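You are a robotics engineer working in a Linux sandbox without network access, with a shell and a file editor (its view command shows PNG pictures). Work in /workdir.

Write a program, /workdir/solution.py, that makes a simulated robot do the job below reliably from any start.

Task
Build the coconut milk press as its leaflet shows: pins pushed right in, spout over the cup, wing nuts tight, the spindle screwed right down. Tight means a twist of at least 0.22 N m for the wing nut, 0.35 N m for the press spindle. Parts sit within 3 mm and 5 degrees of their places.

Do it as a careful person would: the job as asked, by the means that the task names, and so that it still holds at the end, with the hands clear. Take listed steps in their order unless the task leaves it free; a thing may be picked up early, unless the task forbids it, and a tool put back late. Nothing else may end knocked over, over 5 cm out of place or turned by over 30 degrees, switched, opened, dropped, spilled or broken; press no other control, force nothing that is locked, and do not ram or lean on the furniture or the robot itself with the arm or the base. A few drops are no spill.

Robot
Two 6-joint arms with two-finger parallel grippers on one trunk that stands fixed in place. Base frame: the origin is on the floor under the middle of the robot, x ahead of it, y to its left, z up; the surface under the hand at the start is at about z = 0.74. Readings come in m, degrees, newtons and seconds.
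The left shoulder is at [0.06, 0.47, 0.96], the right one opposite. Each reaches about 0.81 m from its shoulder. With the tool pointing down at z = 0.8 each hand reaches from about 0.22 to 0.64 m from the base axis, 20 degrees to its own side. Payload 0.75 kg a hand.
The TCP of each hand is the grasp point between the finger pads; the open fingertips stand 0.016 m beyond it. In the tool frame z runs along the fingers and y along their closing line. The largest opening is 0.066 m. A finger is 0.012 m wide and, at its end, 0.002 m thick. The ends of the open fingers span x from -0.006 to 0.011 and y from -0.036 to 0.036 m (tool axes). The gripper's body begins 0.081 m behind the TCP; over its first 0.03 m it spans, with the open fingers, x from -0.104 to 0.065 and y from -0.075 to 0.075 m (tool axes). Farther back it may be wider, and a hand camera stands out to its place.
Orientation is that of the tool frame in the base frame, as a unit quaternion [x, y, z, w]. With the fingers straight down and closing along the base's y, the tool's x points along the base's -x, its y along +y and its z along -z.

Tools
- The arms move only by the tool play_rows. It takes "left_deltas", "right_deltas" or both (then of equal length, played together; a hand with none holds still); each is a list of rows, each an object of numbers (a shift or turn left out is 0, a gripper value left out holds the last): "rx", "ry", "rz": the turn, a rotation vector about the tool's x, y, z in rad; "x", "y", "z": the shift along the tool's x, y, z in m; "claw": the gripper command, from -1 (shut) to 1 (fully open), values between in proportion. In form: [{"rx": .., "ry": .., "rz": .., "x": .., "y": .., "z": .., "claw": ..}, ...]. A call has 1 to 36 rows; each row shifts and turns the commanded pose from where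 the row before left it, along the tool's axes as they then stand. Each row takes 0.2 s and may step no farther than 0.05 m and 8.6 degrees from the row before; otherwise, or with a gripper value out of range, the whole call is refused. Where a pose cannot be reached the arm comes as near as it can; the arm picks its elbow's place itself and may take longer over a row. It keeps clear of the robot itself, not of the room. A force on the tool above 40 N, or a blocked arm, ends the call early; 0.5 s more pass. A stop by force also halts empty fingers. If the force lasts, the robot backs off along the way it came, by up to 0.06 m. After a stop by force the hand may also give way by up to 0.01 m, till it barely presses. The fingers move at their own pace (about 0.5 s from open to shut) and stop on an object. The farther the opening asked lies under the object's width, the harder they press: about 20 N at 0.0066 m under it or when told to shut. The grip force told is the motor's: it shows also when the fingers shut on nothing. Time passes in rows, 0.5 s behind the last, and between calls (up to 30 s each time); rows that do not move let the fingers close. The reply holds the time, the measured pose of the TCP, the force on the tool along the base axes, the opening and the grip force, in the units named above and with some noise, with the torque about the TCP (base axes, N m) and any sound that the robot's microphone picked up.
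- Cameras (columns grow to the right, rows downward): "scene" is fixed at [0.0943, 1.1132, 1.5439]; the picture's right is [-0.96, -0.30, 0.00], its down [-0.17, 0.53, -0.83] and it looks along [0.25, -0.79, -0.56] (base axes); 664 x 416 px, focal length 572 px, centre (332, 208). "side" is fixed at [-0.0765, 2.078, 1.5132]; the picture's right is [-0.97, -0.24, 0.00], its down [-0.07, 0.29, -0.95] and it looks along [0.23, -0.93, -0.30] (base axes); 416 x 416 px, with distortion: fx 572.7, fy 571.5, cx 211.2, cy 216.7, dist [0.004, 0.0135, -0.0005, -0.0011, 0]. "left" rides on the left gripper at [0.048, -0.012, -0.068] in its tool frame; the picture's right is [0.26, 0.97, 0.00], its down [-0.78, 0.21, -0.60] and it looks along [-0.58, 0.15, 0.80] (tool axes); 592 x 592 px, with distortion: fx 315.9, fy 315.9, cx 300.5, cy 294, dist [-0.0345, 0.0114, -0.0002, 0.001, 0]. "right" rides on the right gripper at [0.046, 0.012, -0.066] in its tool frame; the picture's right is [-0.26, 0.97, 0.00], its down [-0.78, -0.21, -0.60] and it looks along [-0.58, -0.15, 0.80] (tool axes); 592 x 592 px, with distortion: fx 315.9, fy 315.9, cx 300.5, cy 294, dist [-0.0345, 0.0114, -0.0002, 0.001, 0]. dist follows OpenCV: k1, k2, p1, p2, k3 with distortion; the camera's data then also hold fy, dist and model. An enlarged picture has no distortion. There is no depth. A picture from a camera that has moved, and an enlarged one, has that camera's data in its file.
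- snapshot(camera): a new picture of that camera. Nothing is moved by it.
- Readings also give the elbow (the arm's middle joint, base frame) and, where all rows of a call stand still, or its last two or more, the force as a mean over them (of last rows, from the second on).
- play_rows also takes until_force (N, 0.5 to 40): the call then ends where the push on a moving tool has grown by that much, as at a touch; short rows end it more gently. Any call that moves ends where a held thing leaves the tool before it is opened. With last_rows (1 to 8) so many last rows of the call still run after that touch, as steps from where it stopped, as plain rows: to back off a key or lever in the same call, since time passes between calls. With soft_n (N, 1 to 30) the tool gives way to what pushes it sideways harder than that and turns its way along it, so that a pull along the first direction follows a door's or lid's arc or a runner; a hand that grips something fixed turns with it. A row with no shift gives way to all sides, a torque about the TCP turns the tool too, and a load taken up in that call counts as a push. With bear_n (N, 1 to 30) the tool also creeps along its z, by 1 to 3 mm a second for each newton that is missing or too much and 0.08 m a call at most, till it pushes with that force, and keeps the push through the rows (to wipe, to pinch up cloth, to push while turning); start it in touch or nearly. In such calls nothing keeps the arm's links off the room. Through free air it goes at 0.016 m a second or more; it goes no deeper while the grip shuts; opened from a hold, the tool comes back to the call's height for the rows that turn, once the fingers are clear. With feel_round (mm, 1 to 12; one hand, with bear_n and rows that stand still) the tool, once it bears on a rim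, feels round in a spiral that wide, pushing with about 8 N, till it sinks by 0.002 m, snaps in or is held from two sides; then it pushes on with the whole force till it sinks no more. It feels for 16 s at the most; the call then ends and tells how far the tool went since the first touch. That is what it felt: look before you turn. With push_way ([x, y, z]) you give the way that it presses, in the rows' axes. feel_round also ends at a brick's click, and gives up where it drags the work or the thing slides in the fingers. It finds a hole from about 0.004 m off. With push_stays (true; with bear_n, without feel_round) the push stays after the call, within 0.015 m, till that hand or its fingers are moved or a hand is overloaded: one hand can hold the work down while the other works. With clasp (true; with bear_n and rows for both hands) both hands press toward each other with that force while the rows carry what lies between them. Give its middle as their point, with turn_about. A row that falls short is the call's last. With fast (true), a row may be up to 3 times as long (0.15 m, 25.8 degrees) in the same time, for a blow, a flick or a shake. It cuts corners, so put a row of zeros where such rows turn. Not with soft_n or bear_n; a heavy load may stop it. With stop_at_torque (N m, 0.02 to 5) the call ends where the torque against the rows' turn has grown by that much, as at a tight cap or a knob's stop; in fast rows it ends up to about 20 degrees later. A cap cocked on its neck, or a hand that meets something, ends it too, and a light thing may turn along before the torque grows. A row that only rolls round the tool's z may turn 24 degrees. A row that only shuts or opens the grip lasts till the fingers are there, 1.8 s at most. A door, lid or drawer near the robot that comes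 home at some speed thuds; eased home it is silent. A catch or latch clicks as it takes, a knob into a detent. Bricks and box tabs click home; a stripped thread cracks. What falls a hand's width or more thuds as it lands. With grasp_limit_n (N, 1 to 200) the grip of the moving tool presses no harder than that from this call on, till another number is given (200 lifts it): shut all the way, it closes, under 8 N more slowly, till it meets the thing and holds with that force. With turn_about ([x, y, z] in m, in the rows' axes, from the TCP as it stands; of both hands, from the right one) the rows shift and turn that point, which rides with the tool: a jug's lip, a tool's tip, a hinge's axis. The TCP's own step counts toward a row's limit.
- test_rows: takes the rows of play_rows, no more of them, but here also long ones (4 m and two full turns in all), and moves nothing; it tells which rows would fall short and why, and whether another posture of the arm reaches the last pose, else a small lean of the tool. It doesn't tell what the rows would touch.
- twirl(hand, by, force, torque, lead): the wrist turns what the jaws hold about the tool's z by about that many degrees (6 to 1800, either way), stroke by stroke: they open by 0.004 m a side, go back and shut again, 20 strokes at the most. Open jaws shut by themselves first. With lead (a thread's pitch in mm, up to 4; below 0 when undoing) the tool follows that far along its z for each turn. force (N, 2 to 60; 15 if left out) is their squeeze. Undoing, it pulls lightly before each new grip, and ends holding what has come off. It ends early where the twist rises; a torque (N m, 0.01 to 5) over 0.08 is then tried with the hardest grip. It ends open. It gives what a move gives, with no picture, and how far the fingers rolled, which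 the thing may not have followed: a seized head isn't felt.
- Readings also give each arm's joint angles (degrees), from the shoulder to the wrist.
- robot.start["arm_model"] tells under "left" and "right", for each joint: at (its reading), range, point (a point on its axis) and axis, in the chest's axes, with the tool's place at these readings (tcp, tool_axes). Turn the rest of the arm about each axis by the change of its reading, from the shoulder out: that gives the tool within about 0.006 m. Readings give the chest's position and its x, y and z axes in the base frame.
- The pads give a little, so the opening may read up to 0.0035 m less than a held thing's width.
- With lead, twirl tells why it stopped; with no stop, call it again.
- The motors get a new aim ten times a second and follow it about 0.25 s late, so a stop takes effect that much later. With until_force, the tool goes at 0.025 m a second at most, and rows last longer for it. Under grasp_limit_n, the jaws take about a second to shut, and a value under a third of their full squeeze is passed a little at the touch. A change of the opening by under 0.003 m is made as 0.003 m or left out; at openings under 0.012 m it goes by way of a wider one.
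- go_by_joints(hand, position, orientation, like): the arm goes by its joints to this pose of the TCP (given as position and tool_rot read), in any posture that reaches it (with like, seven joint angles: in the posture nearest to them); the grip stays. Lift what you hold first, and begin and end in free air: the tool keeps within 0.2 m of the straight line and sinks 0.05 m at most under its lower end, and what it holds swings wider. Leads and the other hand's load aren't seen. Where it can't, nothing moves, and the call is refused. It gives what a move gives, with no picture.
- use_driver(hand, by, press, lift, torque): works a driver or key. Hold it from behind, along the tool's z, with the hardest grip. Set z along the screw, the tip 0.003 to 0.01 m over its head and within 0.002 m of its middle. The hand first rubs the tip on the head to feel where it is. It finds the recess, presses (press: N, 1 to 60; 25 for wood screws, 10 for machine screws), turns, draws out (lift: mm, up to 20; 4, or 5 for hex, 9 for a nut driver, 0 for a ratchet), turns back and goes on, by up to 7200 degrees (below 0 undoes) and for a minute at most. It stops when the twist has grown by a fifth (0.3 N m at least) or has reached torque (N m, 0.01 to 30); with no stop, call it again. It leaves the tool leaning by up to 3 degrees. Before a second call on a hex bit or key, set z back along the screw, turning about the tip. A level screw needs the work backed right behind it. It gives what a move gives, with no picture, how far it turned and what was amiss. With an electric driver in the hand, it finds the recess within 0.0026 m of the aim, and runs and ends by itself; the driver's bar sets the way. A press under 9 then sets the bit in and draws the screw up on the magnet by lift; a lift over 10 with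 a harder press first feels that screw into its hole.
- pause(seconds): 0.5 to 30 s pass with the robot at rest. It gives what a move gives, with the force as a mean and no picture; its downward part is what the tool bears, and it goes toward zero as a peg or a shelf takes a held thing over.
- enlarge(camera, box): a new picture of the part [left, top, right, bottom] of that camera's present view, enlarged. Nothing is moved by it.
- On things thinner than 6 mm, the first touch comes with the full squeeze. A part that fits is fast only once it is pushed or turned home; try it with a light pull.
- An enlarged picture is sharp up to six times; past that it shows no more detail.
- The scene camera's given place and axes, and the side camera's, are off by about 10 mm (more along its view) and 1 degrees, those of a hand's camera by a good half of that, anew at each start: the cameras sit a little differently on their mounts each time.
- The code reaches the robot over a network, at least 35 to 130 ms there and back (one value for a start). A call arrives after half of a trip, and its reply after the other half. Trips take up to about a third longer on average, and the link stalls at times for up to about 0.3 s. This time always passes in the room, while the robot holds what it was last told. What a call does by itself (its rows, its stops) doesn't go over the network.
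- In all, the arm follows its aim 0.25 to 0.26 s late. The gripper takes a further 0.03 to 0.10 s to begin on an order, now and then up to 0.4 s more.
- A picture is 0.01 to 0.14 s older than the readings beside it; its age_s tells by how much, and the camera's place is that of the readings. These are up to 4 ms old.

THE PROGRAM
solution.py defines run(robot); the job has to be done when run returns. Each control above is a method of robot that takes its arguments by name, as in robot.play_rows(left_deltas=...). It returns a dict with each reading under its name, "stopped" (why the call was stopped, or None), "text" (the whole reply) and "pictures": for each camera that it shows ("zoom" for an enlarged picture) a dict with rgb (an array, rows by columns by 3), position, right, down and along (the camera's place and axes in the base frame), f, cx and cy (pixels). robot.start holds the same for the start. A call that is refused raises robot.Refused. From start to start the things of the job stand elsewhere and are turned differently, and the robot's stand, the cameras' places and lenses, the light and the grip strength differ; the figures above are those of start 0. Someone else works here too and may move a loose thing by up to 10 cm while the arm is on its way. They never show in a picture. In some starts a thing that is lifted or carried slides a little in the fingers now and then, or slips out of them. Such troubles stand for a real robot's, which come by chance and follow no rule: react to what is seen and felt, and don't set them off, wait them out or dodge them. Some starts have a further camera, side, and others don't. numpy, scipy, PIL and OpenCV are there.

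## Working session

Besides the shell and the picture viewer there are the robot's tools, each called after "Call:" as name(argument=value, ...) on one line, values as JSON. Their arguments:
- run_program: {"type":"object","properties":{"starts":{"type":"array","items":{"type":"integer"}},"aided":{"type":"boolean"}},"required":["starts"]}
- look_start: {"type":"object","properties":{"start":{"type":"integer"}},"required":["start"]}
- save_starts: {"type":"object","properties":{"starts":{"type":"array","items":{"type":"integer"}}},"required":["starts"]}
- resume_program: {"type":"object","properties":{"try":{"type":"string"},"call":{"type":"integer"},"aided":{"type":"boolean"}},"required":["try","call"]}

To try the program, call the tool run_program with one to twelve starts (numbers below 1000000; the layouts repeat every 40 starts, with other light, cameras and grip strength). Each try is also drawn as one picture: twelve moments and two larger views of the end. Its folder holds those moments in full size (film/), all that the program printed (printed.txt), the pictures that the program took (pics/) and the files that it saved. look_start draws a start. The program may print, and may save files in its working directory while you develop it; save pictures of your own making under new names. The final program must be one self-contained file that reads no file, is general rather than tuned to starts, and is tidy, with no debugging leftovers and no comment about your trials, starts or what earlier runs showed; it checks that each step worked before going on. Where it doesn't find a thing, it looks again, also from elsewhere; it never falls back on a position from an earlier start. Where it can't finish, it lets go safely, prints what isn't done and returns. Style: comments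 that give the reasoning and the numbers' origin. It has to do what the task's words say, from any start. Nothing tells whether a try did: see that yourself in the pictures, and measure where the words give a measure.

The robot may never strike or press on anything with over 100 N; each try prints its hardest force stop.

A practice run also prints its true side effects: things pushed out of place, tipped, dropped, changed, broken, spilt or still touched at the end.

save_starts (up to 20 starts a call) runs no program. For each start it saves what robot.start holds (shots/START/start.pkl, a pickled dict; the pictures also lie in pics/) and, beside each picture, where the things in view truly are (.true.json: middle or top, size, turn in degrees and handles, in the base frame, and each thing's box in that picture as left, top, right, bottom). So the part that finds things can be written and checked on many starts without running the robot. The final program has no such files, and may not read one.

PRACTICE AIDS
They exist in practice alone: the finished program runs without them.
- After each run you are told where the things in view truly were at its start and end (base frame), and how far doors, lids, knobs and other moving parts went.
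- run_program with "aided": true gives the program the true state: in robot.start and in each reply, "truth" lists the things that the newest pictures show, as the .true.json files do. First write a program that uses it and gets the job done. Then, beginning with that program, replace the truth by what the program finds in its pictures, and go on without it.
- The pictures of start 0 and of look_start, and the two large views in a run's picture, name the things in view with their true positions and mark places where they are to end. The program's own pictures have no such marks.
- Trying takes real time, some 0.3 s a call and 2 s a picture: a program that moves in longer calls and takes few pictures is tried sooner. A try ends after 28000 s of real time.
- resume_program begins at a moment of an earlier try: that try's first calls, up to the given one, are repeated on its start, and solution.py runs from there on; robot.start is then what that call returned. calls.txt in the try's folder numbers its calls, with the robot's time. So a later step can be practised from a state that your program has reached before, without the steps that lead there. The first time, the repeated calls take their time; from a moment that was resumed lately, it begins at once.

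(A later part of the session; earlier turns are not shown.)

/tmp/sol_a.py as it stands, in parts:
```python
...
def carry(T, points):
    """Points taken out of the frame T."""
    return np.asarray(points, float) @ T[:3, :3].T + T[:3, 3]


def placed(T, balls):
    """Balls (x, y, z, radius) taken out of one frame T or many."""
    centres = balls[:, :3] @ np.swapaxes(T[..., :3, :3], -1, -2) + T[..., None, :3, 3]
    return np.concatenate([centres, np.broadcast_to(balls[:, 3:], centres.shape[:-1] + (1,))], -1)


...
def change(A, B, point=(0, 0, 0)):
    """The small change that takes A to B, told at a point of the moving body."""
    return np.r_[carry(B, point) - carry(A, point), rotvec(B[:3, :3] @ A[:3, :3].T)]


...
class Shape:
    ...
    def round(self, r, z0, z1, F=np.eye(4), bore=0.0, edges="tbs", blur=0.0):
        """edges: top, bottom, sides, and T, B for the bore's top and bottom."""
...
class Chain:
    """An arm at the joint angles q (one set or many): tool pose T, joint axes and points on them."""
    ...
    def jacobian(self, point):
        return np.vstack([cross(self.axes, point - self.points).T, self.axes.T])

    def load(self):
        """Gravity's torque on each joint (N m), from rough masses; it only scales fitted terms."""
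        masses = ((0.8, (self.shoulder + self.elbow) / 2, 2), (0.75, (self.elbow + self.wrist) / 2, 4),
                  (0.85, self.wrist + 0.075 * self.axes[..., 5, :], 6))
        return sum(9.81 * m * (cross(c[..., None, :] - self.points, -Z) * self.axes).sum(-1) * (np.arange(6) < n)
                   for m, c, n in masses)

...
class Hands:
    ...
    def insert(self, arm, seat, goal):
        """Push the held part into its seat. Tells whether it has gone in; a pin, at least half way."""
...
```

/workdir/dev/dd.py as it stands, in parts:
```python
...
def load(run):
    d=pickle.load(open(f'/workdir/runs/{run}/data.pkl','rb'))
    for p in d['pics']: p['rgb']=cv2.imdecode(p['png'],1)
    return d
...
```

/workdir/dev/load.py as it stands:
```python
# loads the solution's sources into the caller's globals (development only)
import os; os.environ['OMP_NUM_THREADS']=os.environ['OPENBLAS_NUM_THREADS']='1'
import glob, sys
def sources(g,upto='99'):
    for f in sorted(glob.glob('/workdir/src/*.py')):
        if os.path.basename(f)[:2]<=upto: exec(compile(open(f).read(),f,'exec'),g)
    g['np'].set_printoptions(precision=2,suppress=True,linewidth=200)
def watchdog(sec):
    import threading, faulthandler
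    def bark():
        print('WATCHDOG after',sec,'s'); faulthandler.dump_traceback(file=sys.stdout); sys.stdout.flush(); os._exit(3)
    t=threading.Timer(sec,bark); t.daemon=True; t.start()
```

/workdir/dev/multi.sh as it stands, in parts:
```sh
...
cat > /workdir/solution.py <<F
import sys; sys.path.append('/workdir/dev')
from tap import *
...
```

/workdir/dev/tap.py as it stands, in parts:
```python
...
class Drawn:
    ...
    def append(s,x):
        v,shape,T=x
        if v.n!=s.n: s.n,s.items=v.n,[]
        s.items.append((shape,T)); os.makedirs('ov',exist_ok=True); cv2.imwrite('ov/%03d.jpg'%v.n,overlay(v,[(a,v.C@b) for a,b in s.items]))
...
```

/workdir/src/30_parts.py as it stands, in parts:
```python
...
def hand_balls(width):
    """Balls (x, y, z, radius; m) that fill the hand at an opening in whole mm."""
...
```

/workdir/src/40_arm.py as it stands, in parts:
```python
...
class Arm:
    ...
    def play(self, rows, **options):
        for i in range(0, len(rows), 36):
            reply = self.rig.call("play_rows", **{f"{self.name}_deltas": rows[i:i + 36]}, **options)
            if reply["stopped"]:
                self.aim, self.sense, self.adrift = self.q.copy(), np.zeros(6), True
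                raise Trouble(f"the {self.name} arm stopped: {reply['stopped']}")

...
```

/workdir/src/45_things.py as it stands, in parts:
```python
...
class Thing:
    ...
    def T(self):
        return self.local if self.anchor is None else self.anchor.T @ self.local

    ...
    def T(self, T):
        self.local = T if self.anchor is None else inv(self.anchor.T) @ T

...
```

```bash
cd /workdir; cat src/55_eyes.py; cat src/85_screw.py
```

```text
# ---------------------------------------------------------------- looking and measuring

SIGHT = unit([-0.24, 0, 0.97])  # the middle of what a hand's camera sees beside its fingers (tool axes)


class Eyes:
    """Aims the hand cameras, calibrates the arms by them, and measures where things are."""

    def __init__(self, rig):
        self.rig = rig
        self.sightings = []  # (arm, readings, pose in the camera, covariance, spell), of the base
        self.drawn = []
        self.spell = 0       # counts the places where the base has stood

    def look(self, arm, point=None, radius=0.0):
        """An undistorted picture of the ball round a point, or of the camera's whole view."""
        whole = View(arm.lens, arm.T @ arm.mount)
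        size = whole.limit[0] + 1
        middle, side = np.full(2, size / 2), size
        if point is not None:
            middle, depth = whole.project(point)
            side = np.clip(2 * radius * whole.f * norm(point - whole.eye) / depth ** 2, size / 6, size)
        corner = np.clip(middle - side / 2, 0, size - side)
        reply = self.rig.call("enlarge", camera=arm.name, box=[int(v) for v in (*corner, *(corner + side))])
        picture = reply["pictures"]["zoom"]
        # The arm may have crept on since its last reading; the picture tells where it is now.
        q = joints_for(arm.shoulder, told_place(picture) @ inv(arm.told_mount))
        if np.abs(q - arm.q).max() < 2 * DEG:
            arm.q = q
        view = View(picture, arm.T @ arm.mount)
        view.arm, view.q = arm, arm.q
        view.blinds = arm.blinds()[:1] + self.rig.other(arm).blinds()
        return view

    def blinds(self, thing):
        """The things that may hide this one."""
        return [(t.shape, t.T, -0.3 * MM) for t in self.rig.things if t is not thing and t.kind.balls is not None]

    def unhidden(self, arm, q, things, point, radius):
        """The least share of each thing's edges near the point that the camera would see."""
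        view = View(arm.lens, arm.chain(q).T @ arm.mount)
        view.blinds = arm.blinds(q)[:1] + self.rig.other(arm).blinds()
        shares = []
        for thing in things:
            points, seen = thing.shape.edges_from(carry(inv(thing.T), view.eye))
            points = carry(thing.T, points[seen])
            points = points[norm(points - point, axis=1) < radius][::3]
            shares.append(view.sees(points, blinds=self.blinds(thing)).sum() / (len(points) + 1))
        return min(shares, default=1.0)

    def watch(self, arms, point, radius, distance, slope, things=(), dislike=None):
        """Take a picture of the ball round a point, from about this distance and slope (degrees
        over the table), with whichever arm does that best. dislike(arm, postures, directions
        toward the camera) adds to the cost of the viewpoints."""
        rig, options = self.rig, []
        slopes, headings, fars = np.array(list(itertools.product(
            np.arange(15, 90, 12) * DEG, np.arange(0, 360, 15) * DEG, (0.8, 1, 1.3, 1.7, 2.2)))).T
        toward = np.column_stack([np.cos(slopes) * np.cos(headings), np.cos(slopes) * np.sin(headings), np.sin(slopes)])
        rolls = spin(np.arange(8) * np.pi / 4, 0, 1) @ frame(SIGHT, Y)[:3, :3].T
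        R = (spin(headings, 0, 1) @ spin(-np.pi / 2 - slopes, 2, 0))[:, None] @ rolls
        for arm in arms:
            T = np.tile(np.eye(4), R.shape[:2] + (1, 1))
            T[..., :3, :3] = R
            T[..., :3, 3] = (point + toward * (distance * fars)[:, None])[:, None] - R @ arm.mount[:3, 3]
            q = arm.posture(T)
            cost = (0.4 * strain(q) + np.nan_to_num(np.abs(q - arm.q) @ [0.3, 0.3, 0.2, 0.15, 0.15, 0.1])
                    + (1.5 * np.abs(np.log(fars)) + ((slopes / DEG - slope) / 30) ** 2)[:, None])
            if dislike:
                cost = cost + np.nan_to_num(dislike(arm, q, toward[:, None]))
            # A first sieve: the fingertips, the rail's ends and the case on the gripper's back.
            outposts = np.array([[0, 0, 0, 15], [0, 70, -94, 15], [0, -70, -94, 15], [-78, 0, -127, 31]]) * MM
            cost[rig.room(placed(T, outposts), arm=rig.other(arm)) < MARGIN] = np.inf
            best = np.arange(len(q)), cost.argmin(1)  # one roll for each place of the camera
            q, cost = q[best], cost[best]
            order = [i for i in np.argsort(cost)[:100] if np.isfinite(cost[i])]
            if order:
                clear = rig.room(arm.balls(q[order]), arm=rig.other(arm)) > MARGIN
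                options += [(cost[i], arm, q[i]) for i, ok in zip(order, clear) if ok]
            eye = (arm.T @ arm.mount)[:3, 3]
            if angle(point - eye, arm.T[:3, :3] @ SIGHT) + np.arctan2(radius, norm(point - eye)) < 22 * DEG:
                # It may as well stay where it is.
                cost = 1.5 * abs(np.log(norm(point - eye) / distance)) + ((90 - angle(eye - point, Z) / DEG - slope) / 30) ** 2
                options.append((cost - 0.3 + (dislike(arm, arm.q, unit(eye - point)) if dislike else 0), arm, None))
        rated = []
        for cost, arm, q in sorted(options, key=lambda o: o[0])[:60]:
            if len(rated) >= 3 and cost > sorted(r[0] for r in rated)[0]:
                break
            rated.append((cost + 5 * (1 - self.unhidden(arm, q, things, point, radius)), arm, q))
        for _, arm, q in sorted(rated, key=lambda r: r[0])[:6]:
            if q is None or rig.route(arm, q) is not None:
                if q is not None:
                    rig.travel(arm, q)
                return self.look(arm, point, radius)
        raise Trouble("no camera can be brought to look there")

    def find_mount(self, arm):
        """The camera sits differently on its mount each time; the fingers in its picture tell how."""
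        arm.grip(WIDEST)
        view = self.look(arm)
        view.C, view.blinds = arm.mount, []
        prior, fingers = Fit(np.eye(4), spread(6, 0.6)), fingers_shape(arm.opening)
        fit = refine(view, fingers, locate(view, fingers, [prior], tries=150, keep=6).T, prior, reach=8)
        if fit.score > 0.5:
            arm.mount = inv(fit.T) @ arm.mount
        arm.first_mount = arm.mount

    def sighted(self, view, fit):
        """Note where the base shows in a view, and fit the arms' errors to all such notes."""
        eye = lever(carry(fit.T, BASE.shape.middle) - view.eye)
        cov = fit.cov + eye @ spread(0.4, 0.15) @ eye.T  # what the arm's model leaves unexplained
        self.sightings.append((view.arm, view.q, inv(view.C) @ fit.T, cov, self.spell))
        return self.calibrate()

    def calibrate(self):
        """Least squares for each arm's joint offsets, sag and camera mount, and for the places of the
        base, which lies flat on the table. Gives its last place and how ill the last note fits."""
        arms, middle = self.rig.arms, BASE.shape.middle
        # Spreads before any picture: offsets, sag for each N m, the mount after find_mount.
        spreads = np.r_[np.array([1.5, 1.5, 1.5, 3, 3, 3]) * DEG, np.array([1e-3, 0.1, 0.1, 1e-3, 0.5, 1e-3]) * DEG,
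                        [0.4 * MM] * 3, [0.2 * DEG] * 3]
        spreads = np.r_[spreads, spreads, np.full(3 * (self.spell + 1), 10.0)]
        x, places = np.zeros(len(spreads)), {}
        for _ in range(7):
            for arm, own in zip(arms, x[:36].reshape(2, 18)):
                arm.offsets, arm.sag, arm.mount = own[:6], own[6:12], arm.first_mount @ pose(rot(own[15:]), own[12:15])
            information, pull = np.diag(spreads ** -2.0), -x / spreads ** 2
            for arm, q, seen, cov, spell in self.sightings:
                chain = arm.chain(q)
                C = chain.T @ arm.mount
                T = C @ seen
                if spell not in places:
                    places[spell] = pose(rot(heading(T[:3, 0]) * Z), (*T[:2, 3], TABLE))
                miss = change(T, places[spell], middle)
                J, i, j = np.zeros((6, len(x))), 18 * arms.index(arm), 36 + 3 * spell
                joints = chain.jacobian(carry(T, middle))
                J[:, i:i + 18] = np.hstack([joints, joints * chain.load(),
                                            lever(carry(T, middle) - C[:3, 3]) @ np.kron(np.eye(2), C[:3, :3])])
                J[[0, 1, 5], [j, j + 1, j + 2]] = -1
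                weight = np.linalg.inv(cov)
                misfit = miss @ weight @ miss
                weight /= 1 + misfit / 30 * (_ > 2)  # a wrong note must not bend the rest
                information += J.T @ weight @ J
                pull += J.T @ weight @ miss
            step = np.linalg.solve(information, pull)
            x[:36] += step[:36]
            for spell, T in places.items():
                dx, dy, yaw = step[36 + 3 * spell:][:3]
                places[spell] = nudged(T, np.array([dx, dy, 0, 0, 0, yaw]), carry(T, middle))
        self.doubt = np.linalg.inv(information)
        return places[self.spell], misfit

    def camera_doubt(self, view):
        """Covariance of a view's pose, about its eye, as far as the calibration has got."""
        arm, chain = view.arm, view.arm.chain(view.q)
        joints, i = chain.jacobian(view.eye), 18 * self.rig.arms.index(arm)
        J = np.hstack([joints, joints * chain.load(), np.kron(np.eye(2), view.C[:3, :3])])
        return J @ self.doubt[i:i + 18, i:i + 18] @ J.T + spread(0.7, 0.2)


class Gauge:
    """A Kalman filter for the poses of a few things near a point, fed with pictures.

    The working arm is taken as exact, so that what is left of its error goes into the poses of the
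    things that it is to reach. Each picture adds its camera's pose as a further unknown.
    """

    def __init__(self, eyes, arm, point, doubts, watched=None):
        """doubts gives a covariance for each thing, relative to its anchor; anchors come first.
        Those that aren't watched only follow the others."""
        self.eyes, self.arm, self.point, self.things = eyes, arm, point, list(doubts)
        self.scores = {thing: 0.0 for thing in watched or doubts}
        inherits = np.eye(len(doubts))
        for i, thing in enumerate(doubts):
            while isinstance(thing := thing.anchor, Thing):
                inherits[i] += [t is thing for t in doubts]
        A = np.kron(inherits, np.eye(6)) @ block_diag(*(lever(point - thing.middle) for thing in doubts))
        self.first = self.P = A @ block_diag(*doubts.values()) @ A.T

    def take(self, view):
        to_point = lever(self.point - view.eye)
        camera = spread(0.3, 0.08) if view.arm is self.arm else spread(2, 0.4)
        P = block_diag(self.P, to_point @ camera @ to_point.T)
        for i, thing in enumerate(self.things):
            if thing not in self.scores:
                continue
            H = np.kron(np.eye(len(self.things) + 1)[i] - np.eye(len(self.things) + 1)[-1], np.eye(6))
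            H = lever(thing.middle - self.point) @ H
            prior = Fit(thing.T, H @ P @ H.T)
            fit = locate(view, thing.shape, [prior], self.eyes.blinds(thing), tries=60)
            if fit.score < 0.55 * thing.kind.clarity:  # it may have moved since the last picture
                own = np.zeros_like(P)
                own[6 * i:6 * i + 6, 6 * i:6 * i + 6] = self.first[6 * i:6 * i + 6, 6 * i:6 * i + 6] * 2
                wider = Fit(thing.T, H @ (P + own) @ H.T)
                other = locate(view, thing.shape, [wider], self.eyes.blinds(thing), tries=120, keep=5)
                if other.score > max(fit.score + 0.1, 0.55 * thing.kind.clarity):
                    P, prior, fit = P + own, wider, other
            score = fit.score / thing.kind.clarity
            print('      v%d %s %s %.2f share %.2f' % (view.n, view.arm.name, thing.name, score, fit.share), change(prior.T, fit.T, thing.shape.middle) / np.repeat([MM, DEG], 3))
            self.eyes.drawn.append((view, thing.shape, inv(view.C) @ fit.T))
            if score < 0.45:
                continue
            self.scores[thing] = max(self.scores[thing], score)
            # The shapes are true to about 0.15 mm, which blurs above all the distance got from them.
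            sight = (thing.middle - view.eye) * (0.003 + 0.15 * MM / thing.shape.size)
            floor = spread(0.1, 0.1) + block_diag(np.outer(sight, sight), np.zeros((3, 3)))
            firm, firmer = np.linalg.inv(prior.cov), np.linalg.inv(fit.cov)
            soften = np.linalg.inv(np.eye(6) + (firmer - firm) @ floor)
            cov = np.linalg.inv(firm + soften @ (firmer - firm))
            gain = P @ H.T @ firm
            steps = (gain @ cov @ soften @ firmer @ change(prior.T, fit.T, thing.shape.middle)).reshape(-1, 6)
            P = P + gain @ (cov - prior.cov) @ gain.T
            for other, T in zip(self.things, [nudged(t.T, step, self.point) for t, step in zip(self.things, steps)]):
                other.T = T
            view.C = nudged(view.C, steps[-1], self.point)
        self.P = P[:-6, :-6]

    def doubt(self, a, b, way):
        """The largest standard deviation of a's place against b's, and its direction. Along the
        direction 'way' it counts half."""
        H = np.kron([(t is a) - (t is b) for t in self.things], np.eye(6))[:3]
        H = (np.eye(3) - 0.5 * np.outer(way, way)) @ H
        values, vectors = np.linalg.eigh(H @ self.P @ H.T)
        return np.sqrt(values[-1]), vectors[:, -1]

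    def narrow(self, a, b, way, radius, enough, arms):
        """Take pictures across the direction of most doubt till a's place against b's is known."""
        for _ in range(3):
            doubt, direction = self.doubt(a, b, way)
            print('     doubt %.2f' % (doubt / MM), direction)
            if doubt < enough:
                break
            self.take(self.eyes.watch(arms, self.point, radius, 0.22 + radius, 35, [a, b],
                                      lambda arm, q, toward: 4 * (toward @ direction) ** 2 + 3 * np.maximum(toward @ way + 0.2, 0)))
        return self.doubt(a, b, way)[0]


# ---------------------------------------------------------------- running threads down

class Thread:
    """A threaded part, in mm: its pitch, the height of its wings and the axis square to them, the
    opening that clears its hub, and how far past the wings' middle the fingertips go. torque is the
    least that counts as tight (N m)."""

    def __init__(self, pitch, wings, across, opening, past, torque):
        self.pitch, self.wings, self.opening, self.past = (v * MM for v in (pitch, wings, opening, past))
        self.across, self.torque = across, torque


THREADS = {NUT: Thread(1.25, 17, Y, 27, 8, 0.22), SPINDLE: Thread(2, 77, X, 40, 12, 0.35)}


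class Fork:
    """Turns a wing nut or the spindle with the half-open fingers standing between its wings: the
    wrist rolls on, lifts clear, rolls back and comes down half a turn behind. Nothing is gripped,
    so the tool may lean, and a few mm off the middle do no harm."""

    END = 120 * DEG   # of a stroke; farther round, the case on the gripper's back nears the forearm
    FREE = 51 * DEG   # from midway between the wings till a finger meets one

    def __init__(self, hands, thing, seat):
        self.hands, self.rig, self.thing, self.seat = hands, hands.rig, thing, seat
        self.thread = THREADS[thing.kind]
        self.friction = [0.12]  # twists read at the wrist while the thread runs free
        self.arm = self.lean = None

    def posture(self, raised):
        """Readings with the fingers midway between the wings, or raised clear above them."""
        arm, thread = self.arm, self.thread
        centre = carry(self.thing.T, thread.wings * Z) + raised * (thread.past + 0.014 + thread.opening / 2 * np.sin(self.lean)) * Z
        out = unit((centre - arm.shoulder) * [1, 1, 0])
        q = arm.posture(frame(out * np.sin(self.lean) - Z * np.cos(self.lean), cross(Z, out), centre) @ shift(z=thread.past - TIP * MM))
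        q[5] = 0
        q[5] = wrap(heading(arm.chain(q).T[:3, 1]) - heading(self.thing.T[:3, :3] @ thread.across) + 35 * DEG, np.pi) - 35 * DEG
        return q

    def come(self):
        """Choose the arm and the least lean that leave room to reach, and go there."""
        options = []
        for self.arm, self.lean in itertools.product(self.rig.arms, np.arange(0, 31, 2.5) * DEG):
            sweep = np.array([[*self.posture(raised)[:5], roll] for raised in (1, 0) for roll in np.linspace(-self.END, self.END, 9)])
            options.append((strain(sweep).max() + (self.lean / (14 * DEG)) ** 2, self.arm, self.lean, sweep))
        cost, self.arm, self.lean, sweep = min(options, key=lambda o: o[0])
        print('   fork', self.arm.name, 'lean %.0f cost %.2f' % (self.lean / DEG, cost))
        if not np.isfinite(cost):
            raise Trouble(f"no hand reaches over the {self.thing.name}")
        other = self.rig.other(self.arm)
        if self.rig.room(self.arm.balls(sweep), self.rig.things, other).min() < MARGIN:
            self.rig.park(other)
        self.arm.grip(self.thread.opening)
        self.rig.travel(self.arm, self.posture(1))

    def look(self):
        """See how the part stands under the raised hand. It may have turned more or less than the hand."""
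        thing, eyes = self.thing, self.hands.eyes
        view = eyes.look(self.arm, thing.middle, thing.shape.size + 0.015)
        doubt = spread(2.5, (0.7, 0.7, 10))
        fit = locate(view, thing.shape, [Fit(thing.T, doubt)], eyes.blinds(thing), tries=60)
        if fit.merit < SURE * thing.kind.clarity:
            priors = [Fit(thing.T @ turn(Z, a), spread(3.5, (1, 1, 10))) for a in np.arange(0, 180, 20) * DEG]
            fit = max(fit, locate(view, thing.shape, priors, eyes.blinds(thing)), key=lambda fit: fit.merit)
        eyes.drawn.append((view, thing.shape, inv(view.C) @ fit.T))
        print('   v%d fork %.2f z %.1f' % (view.n, fit.merit / thing.kind.clarity, fit.T[2, 3] / MM), change(thing.T, fit.T) / np.repeat([MM, DEG], 3))
        if fit.merit < (LIKELY - 0.05) * thing.kind.clarity:
            raise Lost(thing)
        thing.T = around(fit.T, carry(fit.T, self.thread.wings * Z), cross(fit.T[:3, 2], Z))

    def twist(self):
        return -self.arm.moment @ self.arm.T[:3, 2]

    def tighten(self):
        """Creep on to twice the torque that counts as tight, for the wrist's reading is good only to
        0.1 N m. The seats give: each degree adds about 0.025 N m."""
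        arm, goal, step = self.arm, 2 * self.thread.torque + np.median(self.friction), 3 * DEG
        while arm.aim[5] < self.END + 35 * DEG:
            arm.play(arm.roll(arm.aim[5] + step) + [{}])
            print('      roll %.0f twist %.2f' % (arm.q[5] / DEG, self.twist()))
            if self.twist() > goal:
                return True
            step = np.clip((goal - self.twist()) / 0.03, 2, 8) * DEG
        return False

    def stroke(self):
        """Turn the part by up to half a turn. Tells whether it has come tight."""
        arm, thing, low, tight = self.arm, self.thing, self.posture(0), False
        arm.play(arm.roll(low[5]) + arm.rows(arm.lead(arm.paced(np.linspace([*arm.q[:5], low[5]], low, 8), 0.01))))
        arm.settle(arm.chain(low).T, within=3.5 * MM, tries=3)
        miss = change(arm.T, arm.chain(low).T)[:3]
        if miss[2] > -7 * MM:  # else a finger stands on a wing
            try:
                # At this pace the stop comes some 15 degrees late, about where the part is tight.
                arm.play(arm.roll(self.END, 12 * DEG), stop_at_torque=0.12)
                self.friction.append(self.twist())
            except Trouble as trouble:
                tight = "torque" in str(trouble) and self.tighten()
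            ahead = heading(thing.T[:3, :3] @ self.thread.across) - heading(arm.T[:3, 1]) - self.FREE
            thing.T = moved(thing.T, -self.thread.pitch * (ahead % np.pi) / (2 * np.pi) * Z) @ turn(Z, -ahead)
        print('      stroke', miss / MM, 'twist %.2f' % self.friction[-1])
        back = arm.q[5] - 15 * DEG
        for _ in range(3):
            with contextlib.suppress(Trouble):  # as the wings leave the fingers, the robot may take that for a slip
                rising = np.linspace([*arm.q[:5], back], [*self.posture(1)[:5], back], 8)
                arm.play(arm.roll(back) + arm.rows(arm.lead(arm.paced(rising, 0.015))))
                break
        if arm.adrift:
            arm.take_aim()
        return tight

    def drive(self):
        """Run the part down and tighten it. False if it doesn't come tight in the turns that takes,
        or if four turns haven't drawn it down at all."""
        self.come()
        heights = []
        for _ in range(int(2 * self.seat.travel / self.thread.pitch) + 8):
            self.look()
            heights.append(self.thing.T[2, 3])
            if len(heights) > 8 and heights[-1] > heights[-9] - MM:
                break
            if self.stroke():
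                self.look()
                return True
        return False
```

```bash
cd /workdir/dev; export OMP_NUM_THREADS=1; cat > /tmp/reg3.py <<'E'
import sys; sys.path.insert(0,'/workdir/dev')
from tap import *
np.set_printoptions(precision=1,suppress=True,linewidth=200)
out=[]
for run in ('037_start24','037_start26','037_start28','037_start29','037_start31'):
    d=pickle.load(open(f'/workdir/runs/{run}/data.pkl','rb'))
    for k,side in enumerate((1,-1)):
        sh=np.array([.06,.47*side,.96]); last=None
        for c,m,arms in d:
            aim,q,F,M=arms[k]
            if m!='play_rows' or last is not None and np.allclose(last,aim): continue
            last=aim
            ch=Chain(sh,q); J=ch.jacobian(ch.T[:3,3]); base=q-DROOP*ch.load()*DEG; A=Chain(sh,aim).T
            r=[norm(F)]
            for est in (base,base-F@J[:3]/STIFFNESS,base-np.r_[F,M]@J/STIFFNESS,base-0.8*F@J[:3]/STIFFNESS):
                e=change(A,Chain(sh,est).T); r+=[norm(e[:3])/MM,norm(e[3:])/DEG]
            out.append(r)
out=np.array(out)
for lo,hi in ((0,5),(5,10),(10,16),(16,50)):
    o=out[(out[:,0]>lo)&(out[:,0]<=hi)]; print(lo,hi,len(o)); print(np.percentile(o[:,1:],[50,90,99,100],axis=0))
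E
python /tmp/reg3.py
```

```text
0 5 1591
[[  6.9   0.9   5.6   1.    5.7   1.    5.6   0.9]
 [ 13.    1.7  10.7   1.9  10.7   1.8  10.6   1.7]
 [ 22.3  58.2  22.6  57.6  22.   57.8  21.3  57.7]
 [395.2 174.5 397.3 174.5 397.3 175.  396.9 174.5]]
5 10 1057
[[  5.8   0.7  10.7   2.4  10.6   2.4   9.3   2. ]
 [ 15.2   1.8  17.7   3.5  17.9   3.5  15.2   2.9]
 [ 77.   37.9  71.2  38.4  71.3  38.8  72.2  38.3]
 [209.8 137.7 209.  138.2 209.3 137.4 209.1 138.1]]
10 16 325
[[ 8.4  0.8 17.2  3.8 16.8  3.7 14.7  3.1]
 [33.7  4.4 23.   4.7 22.7  4.6 19.6  3.9]
 [50.   5.8 30.3  5.8 29.6  5.7 26.   4.8]
 [58.  11.5 32.6 12.4 32.4 12.1 29.  12.1]]
16 50 214
[[53.9  5.4 14.4  3.6 14.8  4.  10.   2.2]
 [69.3  7.  21.1  5.2 20.8  5.2 17.5  3.9]
 [77.   8.5 34.5  6.7 33.7  6.9 28.6  5.3]
 [77.9  8.9 35.1  7.4 35.5  7.2 29.1  6. ]]
```

```bash
cd /workdir/dev; export OMP_NUM_THREADS=1; grep -n "def hand_balls" -A22 ../src/45_things.py ../src/30_parts.py | cut -c1-200 | cut -d- -f3- ; cat > /tmp/gap.py <<'E'
import sys; sys.path.insert(0,'/workdir/dev')
from tap import *
np.set_printoptions(precision=0,suppress=True,linewidth=200)
def balls(k,q):
    ch=Chain(np.array([.06,.47*(1,-1)[k],.96]),q); return np.concatenate([ch.balls(),placed(ch.T,hand_balls(40))]),ch
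def gap(k,q,qo):
    (a,ca),(b,cb)=balls(k,q),balls(1-k,qo); D=cdist(a[:,:3],b[:,:3])-a[:,3:]-b[:,3]; i,j=np.unravel_index(D.argmin(),D.shape)
    loc=lambda c,n,p: ('link',n) if n<10 else carry(inv(c.T),p[:3])/MM
    return round(D.min()/MM),loc(ca,i,a[i]),loc(cb,j,b[j])
for run,k,calls in (('037_start25',1,(566,567)),('037_start27',0,(163,164,165,166,167)),('037_start30',0,(367,368,369))):
    d={c:a for c,m,a in pickle.load(open(f'/workdir/runs/{run}/data.pkl','rb'))}
    for c in calls: print(run,c,'aim',gap(k,d[c][k][0],d[c][1-k][0]),'q',gap(k,d[c][k][1],d[c][1-k][0]),balls(k,d[c][k][0])[1].T[:3,3]/MM)
# least gaps in good runs
for run in ('037_start24','037_start26','037_start28','037_start29','037_start31'):
    d=pickle.load(open(f'/workdir/runs/{run}/data.pkl','rb'))
    g=sorted((gap(0,a[0][0],a[1][0])[0],c) for c,m,a in d if m=='play_rows'); print(run,g[:4])
E
python /tmp/gap.py
```

```text
../src/30_parts.py:198:def hand_balls(width):
    """Balls (x, y, z, radius; m) that fill the hand at an opening in whole mm."""
    balls = []
    for depth in (1, 3.5, 6.5, 10, 14, 19, 25, 32, 41, 52, 66, 80):
        x0, x1, inner, outer = finger_section(depth, width)
        r = (outer - inner) / 2
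        for x in np.linspace(x0 + r, x1 - r + 7 * (depth > 60), 4 if depth < 12 else 3):
            balls += [[x, side * (inner + r), TIP - depth, r] for side in (1, -1)]
    balls += [[x, y, -94, 15] for x in (-12, 12) for y in np.linspace(-63, 63, 7)]
    balls += [[0, 0, z, 36] for z in (-120, -145, -170, -200)]
    balls += [[54, y, -80, 17] for y in (-12, 12)] + [[35, 0, -95, 13]]
    balls += [[-78, 0, -127, 31], [-48, 0, -130, 24]]
    return np.array(balls) * MM


def part_balls(shape, most=110):
    """Balls that stand for a carried part."""
    balls = np.column_stack([shape.points, np.abs(shape.radii)])
    wide = balls[:, 3] > 12.5 * MM  # one ball would bulge far past the ends of a wide round piece
    rings = [np.array([*p + r * level(a), 0]) for *p, r in balls[wide] for a in np.arange(12) * np.pi / 6]
    balls = np.unique(np.vstack([balls[~wide], *rings]).round(4), axis=0)
    chosen, far = [0], norm(balls - balls[0], axis=1)
    while len(chosen) < most and far.max() > 2 * MM:
037_start25 566 aim (66, array([-12.,  63., -94.]), array([-1., 21., 15.])) q (67, array([-12.,  63., -94.]), array([-1., 21., 15.])) [398. 104. 962.]
037_start25 567 aim (-6, ('link', np.int64(9)), array([-10.,  35., -36.])) q (8, ('link', np.int64(9)), array([-10.,  35., -36.])) [386. 119. 960.]
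037_start27 163 aim (-10, array([   0.,   -0., -145.]), array([ -1., -21.,  13.])) q (30, array([ 12.,  63., -94.]), array([  8., -21.,  15.])) [322.  77. 812.]
037_start27 164 aim (-13, array([  -0.,    0., -145.]), array([ -1., -21.,  13.])) q (30, array([ 12.,  63., -94.]), array([  8., -21.,  15.])) [318.  75. 812.]
037_start27 165 aim (-14, array([   0.,   -0., -145.]), array([ -1., -21.,  13.])) q (27, array([ 12.,  63., -94.]), array([  8., -21.,  15.])) [316.  74. 811.]
037_start27 166 aim (-20, array([   0.,    0., -145.]), array([ -2., -22.,  10.])) q (27, array([ 12.,  63., -94.]), array([  8., -21.,  15.])) [309.  71. 812.]
037_start27 167 aim (-20, array([  -0.,    0., -145.]), array([ -2., -22.,  10.])) q (27, array([ 12.,  63., -94.]), array([  8., -21.,  15.])) [307.  70. 812.]
037_start30 367 aim (96, array([ -4., -26.,  -3.]), array([ 54.,  12., -80.])) q (98, array([ -5., -28.,  -9.]), array([ 54.,  12., -80.])) [288. 118. 777.]
037_start30 368 aim (109, array([ -6., -30., -16.]), array([ 54.,  12., -80.])) q (110, array([ -6., -30., -16.]), array([ 54.,  12., -80.])) [243. 120. 768.]
037_start30 369 aim (133, array([ -78.,   -0., -127.]), array([ 54.,  12., -80.])) q (113, array([ -6., -30., -16.]), array([ 54.,  12., -80.])) [202. 135. 758.]
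037_start24 [(8, 334), (15, 333), (18, 332), (21, 331)]
037_start26 [(30, 133), (30, 134), (34, 132), (38, 135)]
037_start28 [(21, 127), (25, 125), (27, 490), (28, 495)]
037_start29 [(3, 788), (5, 789), (5, 790), (6, 787)]
037_start31 [(-17, 595), (7, 591), (11, 590), (13, 117)]
```

```bash
cd /workdir/dev; export OMP_NUM_THREADS=1; cat ed.py; grep -c "no brace" ../runs/03[57]_*/log.txt | tr '\n' ' '; for s in 24 26 28 29 31; do echo "=== $s"; grep -n -B3 "^Trouble\|STOP" ../runs/037_start$s/log.txt | grep -v "torque\|^--" | grep -A0 -B3 "Trouble\|held thing" | cut -c1-150 | grep -v "^[0-9]*-!!"; done | head -70
```

```text
def sub(p,a,b):
    p='/workdir/src/'+p; s=open(p).read(); assert s.count(a)==1,(p,a,s.count(a)); open(p,'w').write(s.replace(a,b))
def cut(p,a,b,new):
    p='/workdir/src/'+p; s=open(p).read(); i=s.index(a); j=s.index(b,i) if b else len(s); open(p,'w').write(s[:i]+new+s[j:])
../runs/035_start15/log.txt:0 ../runs/035_start16/log.txt:0 ../runs/035_start17/log.txt:0 ../runs/035_start18/log.txt:0 ../runs/035_start19/log.txt:0 ../runs/035_start20/log.txt:0 ../runs/035_start21/log.txt:0 ../runs/035_start22/log.txt:0 ../runs/037_start24/log.txt:0 ../runs/037_start25/log.txt:0 ../runs/037_start26/log.txt:0 ../runs/037_start27/log.txt:0 ../runs/037_start28/log.txt:0 ../runs/037_start29/log.txt:0 ../runs/037_start30/log.txt:0 ../runs/037_start31/log.txt:0 === 24
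39-tow 65.21699146656297 ('left', array([-0.12,  0.02,  0.02]), array([ 0.39, -0.03]), np.float64(2.1125828736562617), [])
40-   v29 hover 0.75 [0.15 0.16 0.67 0.17 0.05 0.08]
41-   width 4.4 of 3.0 [-1.3   0.68 -1.18  0.16  0.14 -0.11]
42:   STOP 70 stopped in row 3 (left hand): the held thing left the tool; the commanded pose is now the measured one
47-tow 63.329516556918364 ('left', array([-0.12,  0.02,  0.02]), array([ 0.39, -0.03]), np.float64(1.90895393292492), [])
48-   v34 hover 0.75 [-0.12  1.4   0.75  0.14 -0.05  0.11]
49-   width 4.4 of 3.0 [-1.22  0.86 -1.35  0.3   0.   -0.33]
50:   STOP 92 stopped in row 3 (left hand): the held thing left the tool; the commanded pose is now the measured one
77-   pull 27/37 drag 22 stalls 0 [ 4.81 13.83 -0.27] [19.54 -7.19  0.6 ] w 3.9
78-   pull 26/37 drag 11 stalls 1 [-1.36  0.62  1.72] [ 4.05 15.15  3.3 ] w 3.9
79-   pull 28/37 drag 11 stalls 2 [ 1.46  8.35 -0.14] [15.8 -9.9 -1.3] w 4.2
80:   STOP 137 stopped in row 3 (left hand): the held thing left the tool; the commanded pose is now the measured one
--
559-spindle plan 0.89 True ('right', array([ 0.,  0., 50.]), 24, 35, 60, array([ 0.39, -0.04,  0.89])) 0.2s
560-   v176 hover 0.44 [ 0.23  1.32  0.07 -0.1   4.69  0.16]
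562:Trouble: the spindle isn't where it was seen.
=== 26
43-   v38 hover 0.77 [ 0.68  0.87  1.7   0.19 -0.28  0.05]
44-   width 4.9 of 3.0 [-0.18 -0.6  -1.74 -0.08  0.17  0.17]
45-   pull 1/31 drag 7 stalls 0 [-1.86 -2.2   1.72] [18.52 11.22 -2.32] w 4.6
46:   STOP 90 stopped in row 3 (right hand): the held thing left the tool; the commanded pose is now the measured one
50-tow 79.2130381279152 ('left', array([-0.12,  0.02,  0.02]), array([0.43, 0.03]), np.float64(9.038691724267856), [])
51-   v42 hover 0.82 [ 0.18  0.82 -0.14 -0.02 -0.3  -0.08]
52-   width 4.6 of 3.0 [-0.29  1.59 -1.52  0.27  0.25  0.15]
53:   STOP 111 stopped in row 3 (left hand): the held thing left the tool; the commanded pose is now the measured one
57-tow 76.34285555943086 ('left', array([-0.12,  0.02,  0.02]), array([0.43, 0.03]), np.float64(8.731384022130877), [])
58-   v46 hover 0.79 [-1.01 -0.16 -0.34 -0.18 -0.33  0.15]
59-   width 4.6 of 3.0 [-0.44  1.63 -1.37  0.3   0.39 -0.04]
60:   STOP 132 stopped in row 3 (left hand): the held thing left the tool; the commanded pose is now the measured one
--
452-   v154 fork 0.80 z 906.2 [ 0.14 -0.02 -0.62 -0.36  0.02  1.97]
454-      roll 26 twist 0.07
455-      roll 34 twist 0.14
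456:   STOP 697 stopped in row 2 (left hand): the held thing left the tool; the commanded pose is now the measured one
458:Trouble: the left arm stopped: stopped in row 2 (left hand): the held thing left the tool; the commanded pose is now the measured one.
=== 28
189-left pin plan 2.52 False ('right', array([  0.,   0., -13.]), 14.3, 1, 0, array([ 0.31, -0.04,  0.76])) 50.6s
190-   v74 hover 0.89 [ 0.75 -2.99  2.08 -0.78 -0.51  0.14]
191-   width 13.2 of 14.3 [-0.19 -0.83  0.59 -0.1   0.14  0.22]
192:   STOP 285 stopped in row 5 (right hand): the held thing left the tool; the commanded pose is now the measured one
194:Trouble: the right arm stopped: stopped in row 5 (right hand): the held thing left the tool; the commanded pose is now the measured one.
413-left nut plan 1.63 True ('right', array([ 0.,  0., 19.]), 41.5, 40, 50, array([0.39, 0.11, 0.91])) 0.1s
414-   v134 hover 0.08 [ 26.77  17.56  -1.94 -10.74   0.2    8.17]
416:Trouble: the wing nut isn't where it was seen.
=== 29
39-tow 76.72670656050948 ('left', array([-0.11,  0.03,  0.02]), array([0.39, 0.04]), np.float64(1.9969142995171607), [])
40-   v29 hover 0.10 [-4.16 -1.07  1.34 -0.03  0.41  0.26]
42:Trouble: the base isn't where it was seen.
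68-   pull 36/61 drag 13 stalls 0 [-2.52  1.54  1.67] [20.63  0.33  0.22] w 3.8
69-   pull 40/61 drag 16 stalls 0 [0.12 2.27 2.09] [16.72  2.09  0.61] w 3.8
70-   pull 40/61 drag 16 stalls 0 [-1.03  2.1   2.1 ] [21.26 -1.33  0.07] w 4.2
71:   STOP 101 stopped in row 2 (left hand): the held thing left the tool; the commanded pose is now the measured one
231-   v79 hover 0.80 [-0.55 -0.07  0.9  -0.22 -0.75 -0.05]
232-   width 13.3 of 14.3 [-0.21 -0.15  0.73 -0.08  0.18  0.03]
233-   v80 hold 0.72 share 0.79 [-0.29 -0.05 -0.45  0.3   0.64  0.53]
234:   STOP 353 stopped in row 4 (right hand): the held thing left the tool; the commanded pose is now the measured one
236:Trouble: the right arm stopped: stopped in row 4 (right hand): the held thing left the tool; the commanded pose is now the measured one.
502-     doubt 0.52 [-0.92  0.25 -0.31]
503-   inspect crosshead score 0.81 [-5.2  -0.43  4.51  0.68  0.33  3.33]
505:Trouble: the crosshead doesn't sit right.
565-   v157 hover 0.83 [-0.73  0.6  -1.78  0.13 -0.53  0.19]
566-   width 40.7 of 41.5 [ 0.31  0.19 -1.36 -0.31  0.13 -0.31]
567-   v158 hold 0.79 share 0.96 [-0.36  1.06  0.61  0.39 -0.2  -1.27]
568:   STOP 752 stopped in row 9 (right hand): the held thing left the tool; the commanded pose is now the measured one
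570:Trouble: the right arm stopped: stopped in row 9 (right hand): the held thing left the tool; the commanded pose is now the measured one.
=== 31
43-tow 60.996041561969015 ('left', array([-0.04,  0.  ,  0.05]), array([0.39, 0.04]), np.float64(2.9323530803949716), ['pin'])
44-   v40 hover 0.07 [-7.7  18.13  1.72 -2.37 -0.62 -1.27]
46:Trouble: the pin isn't where it was seen.
```

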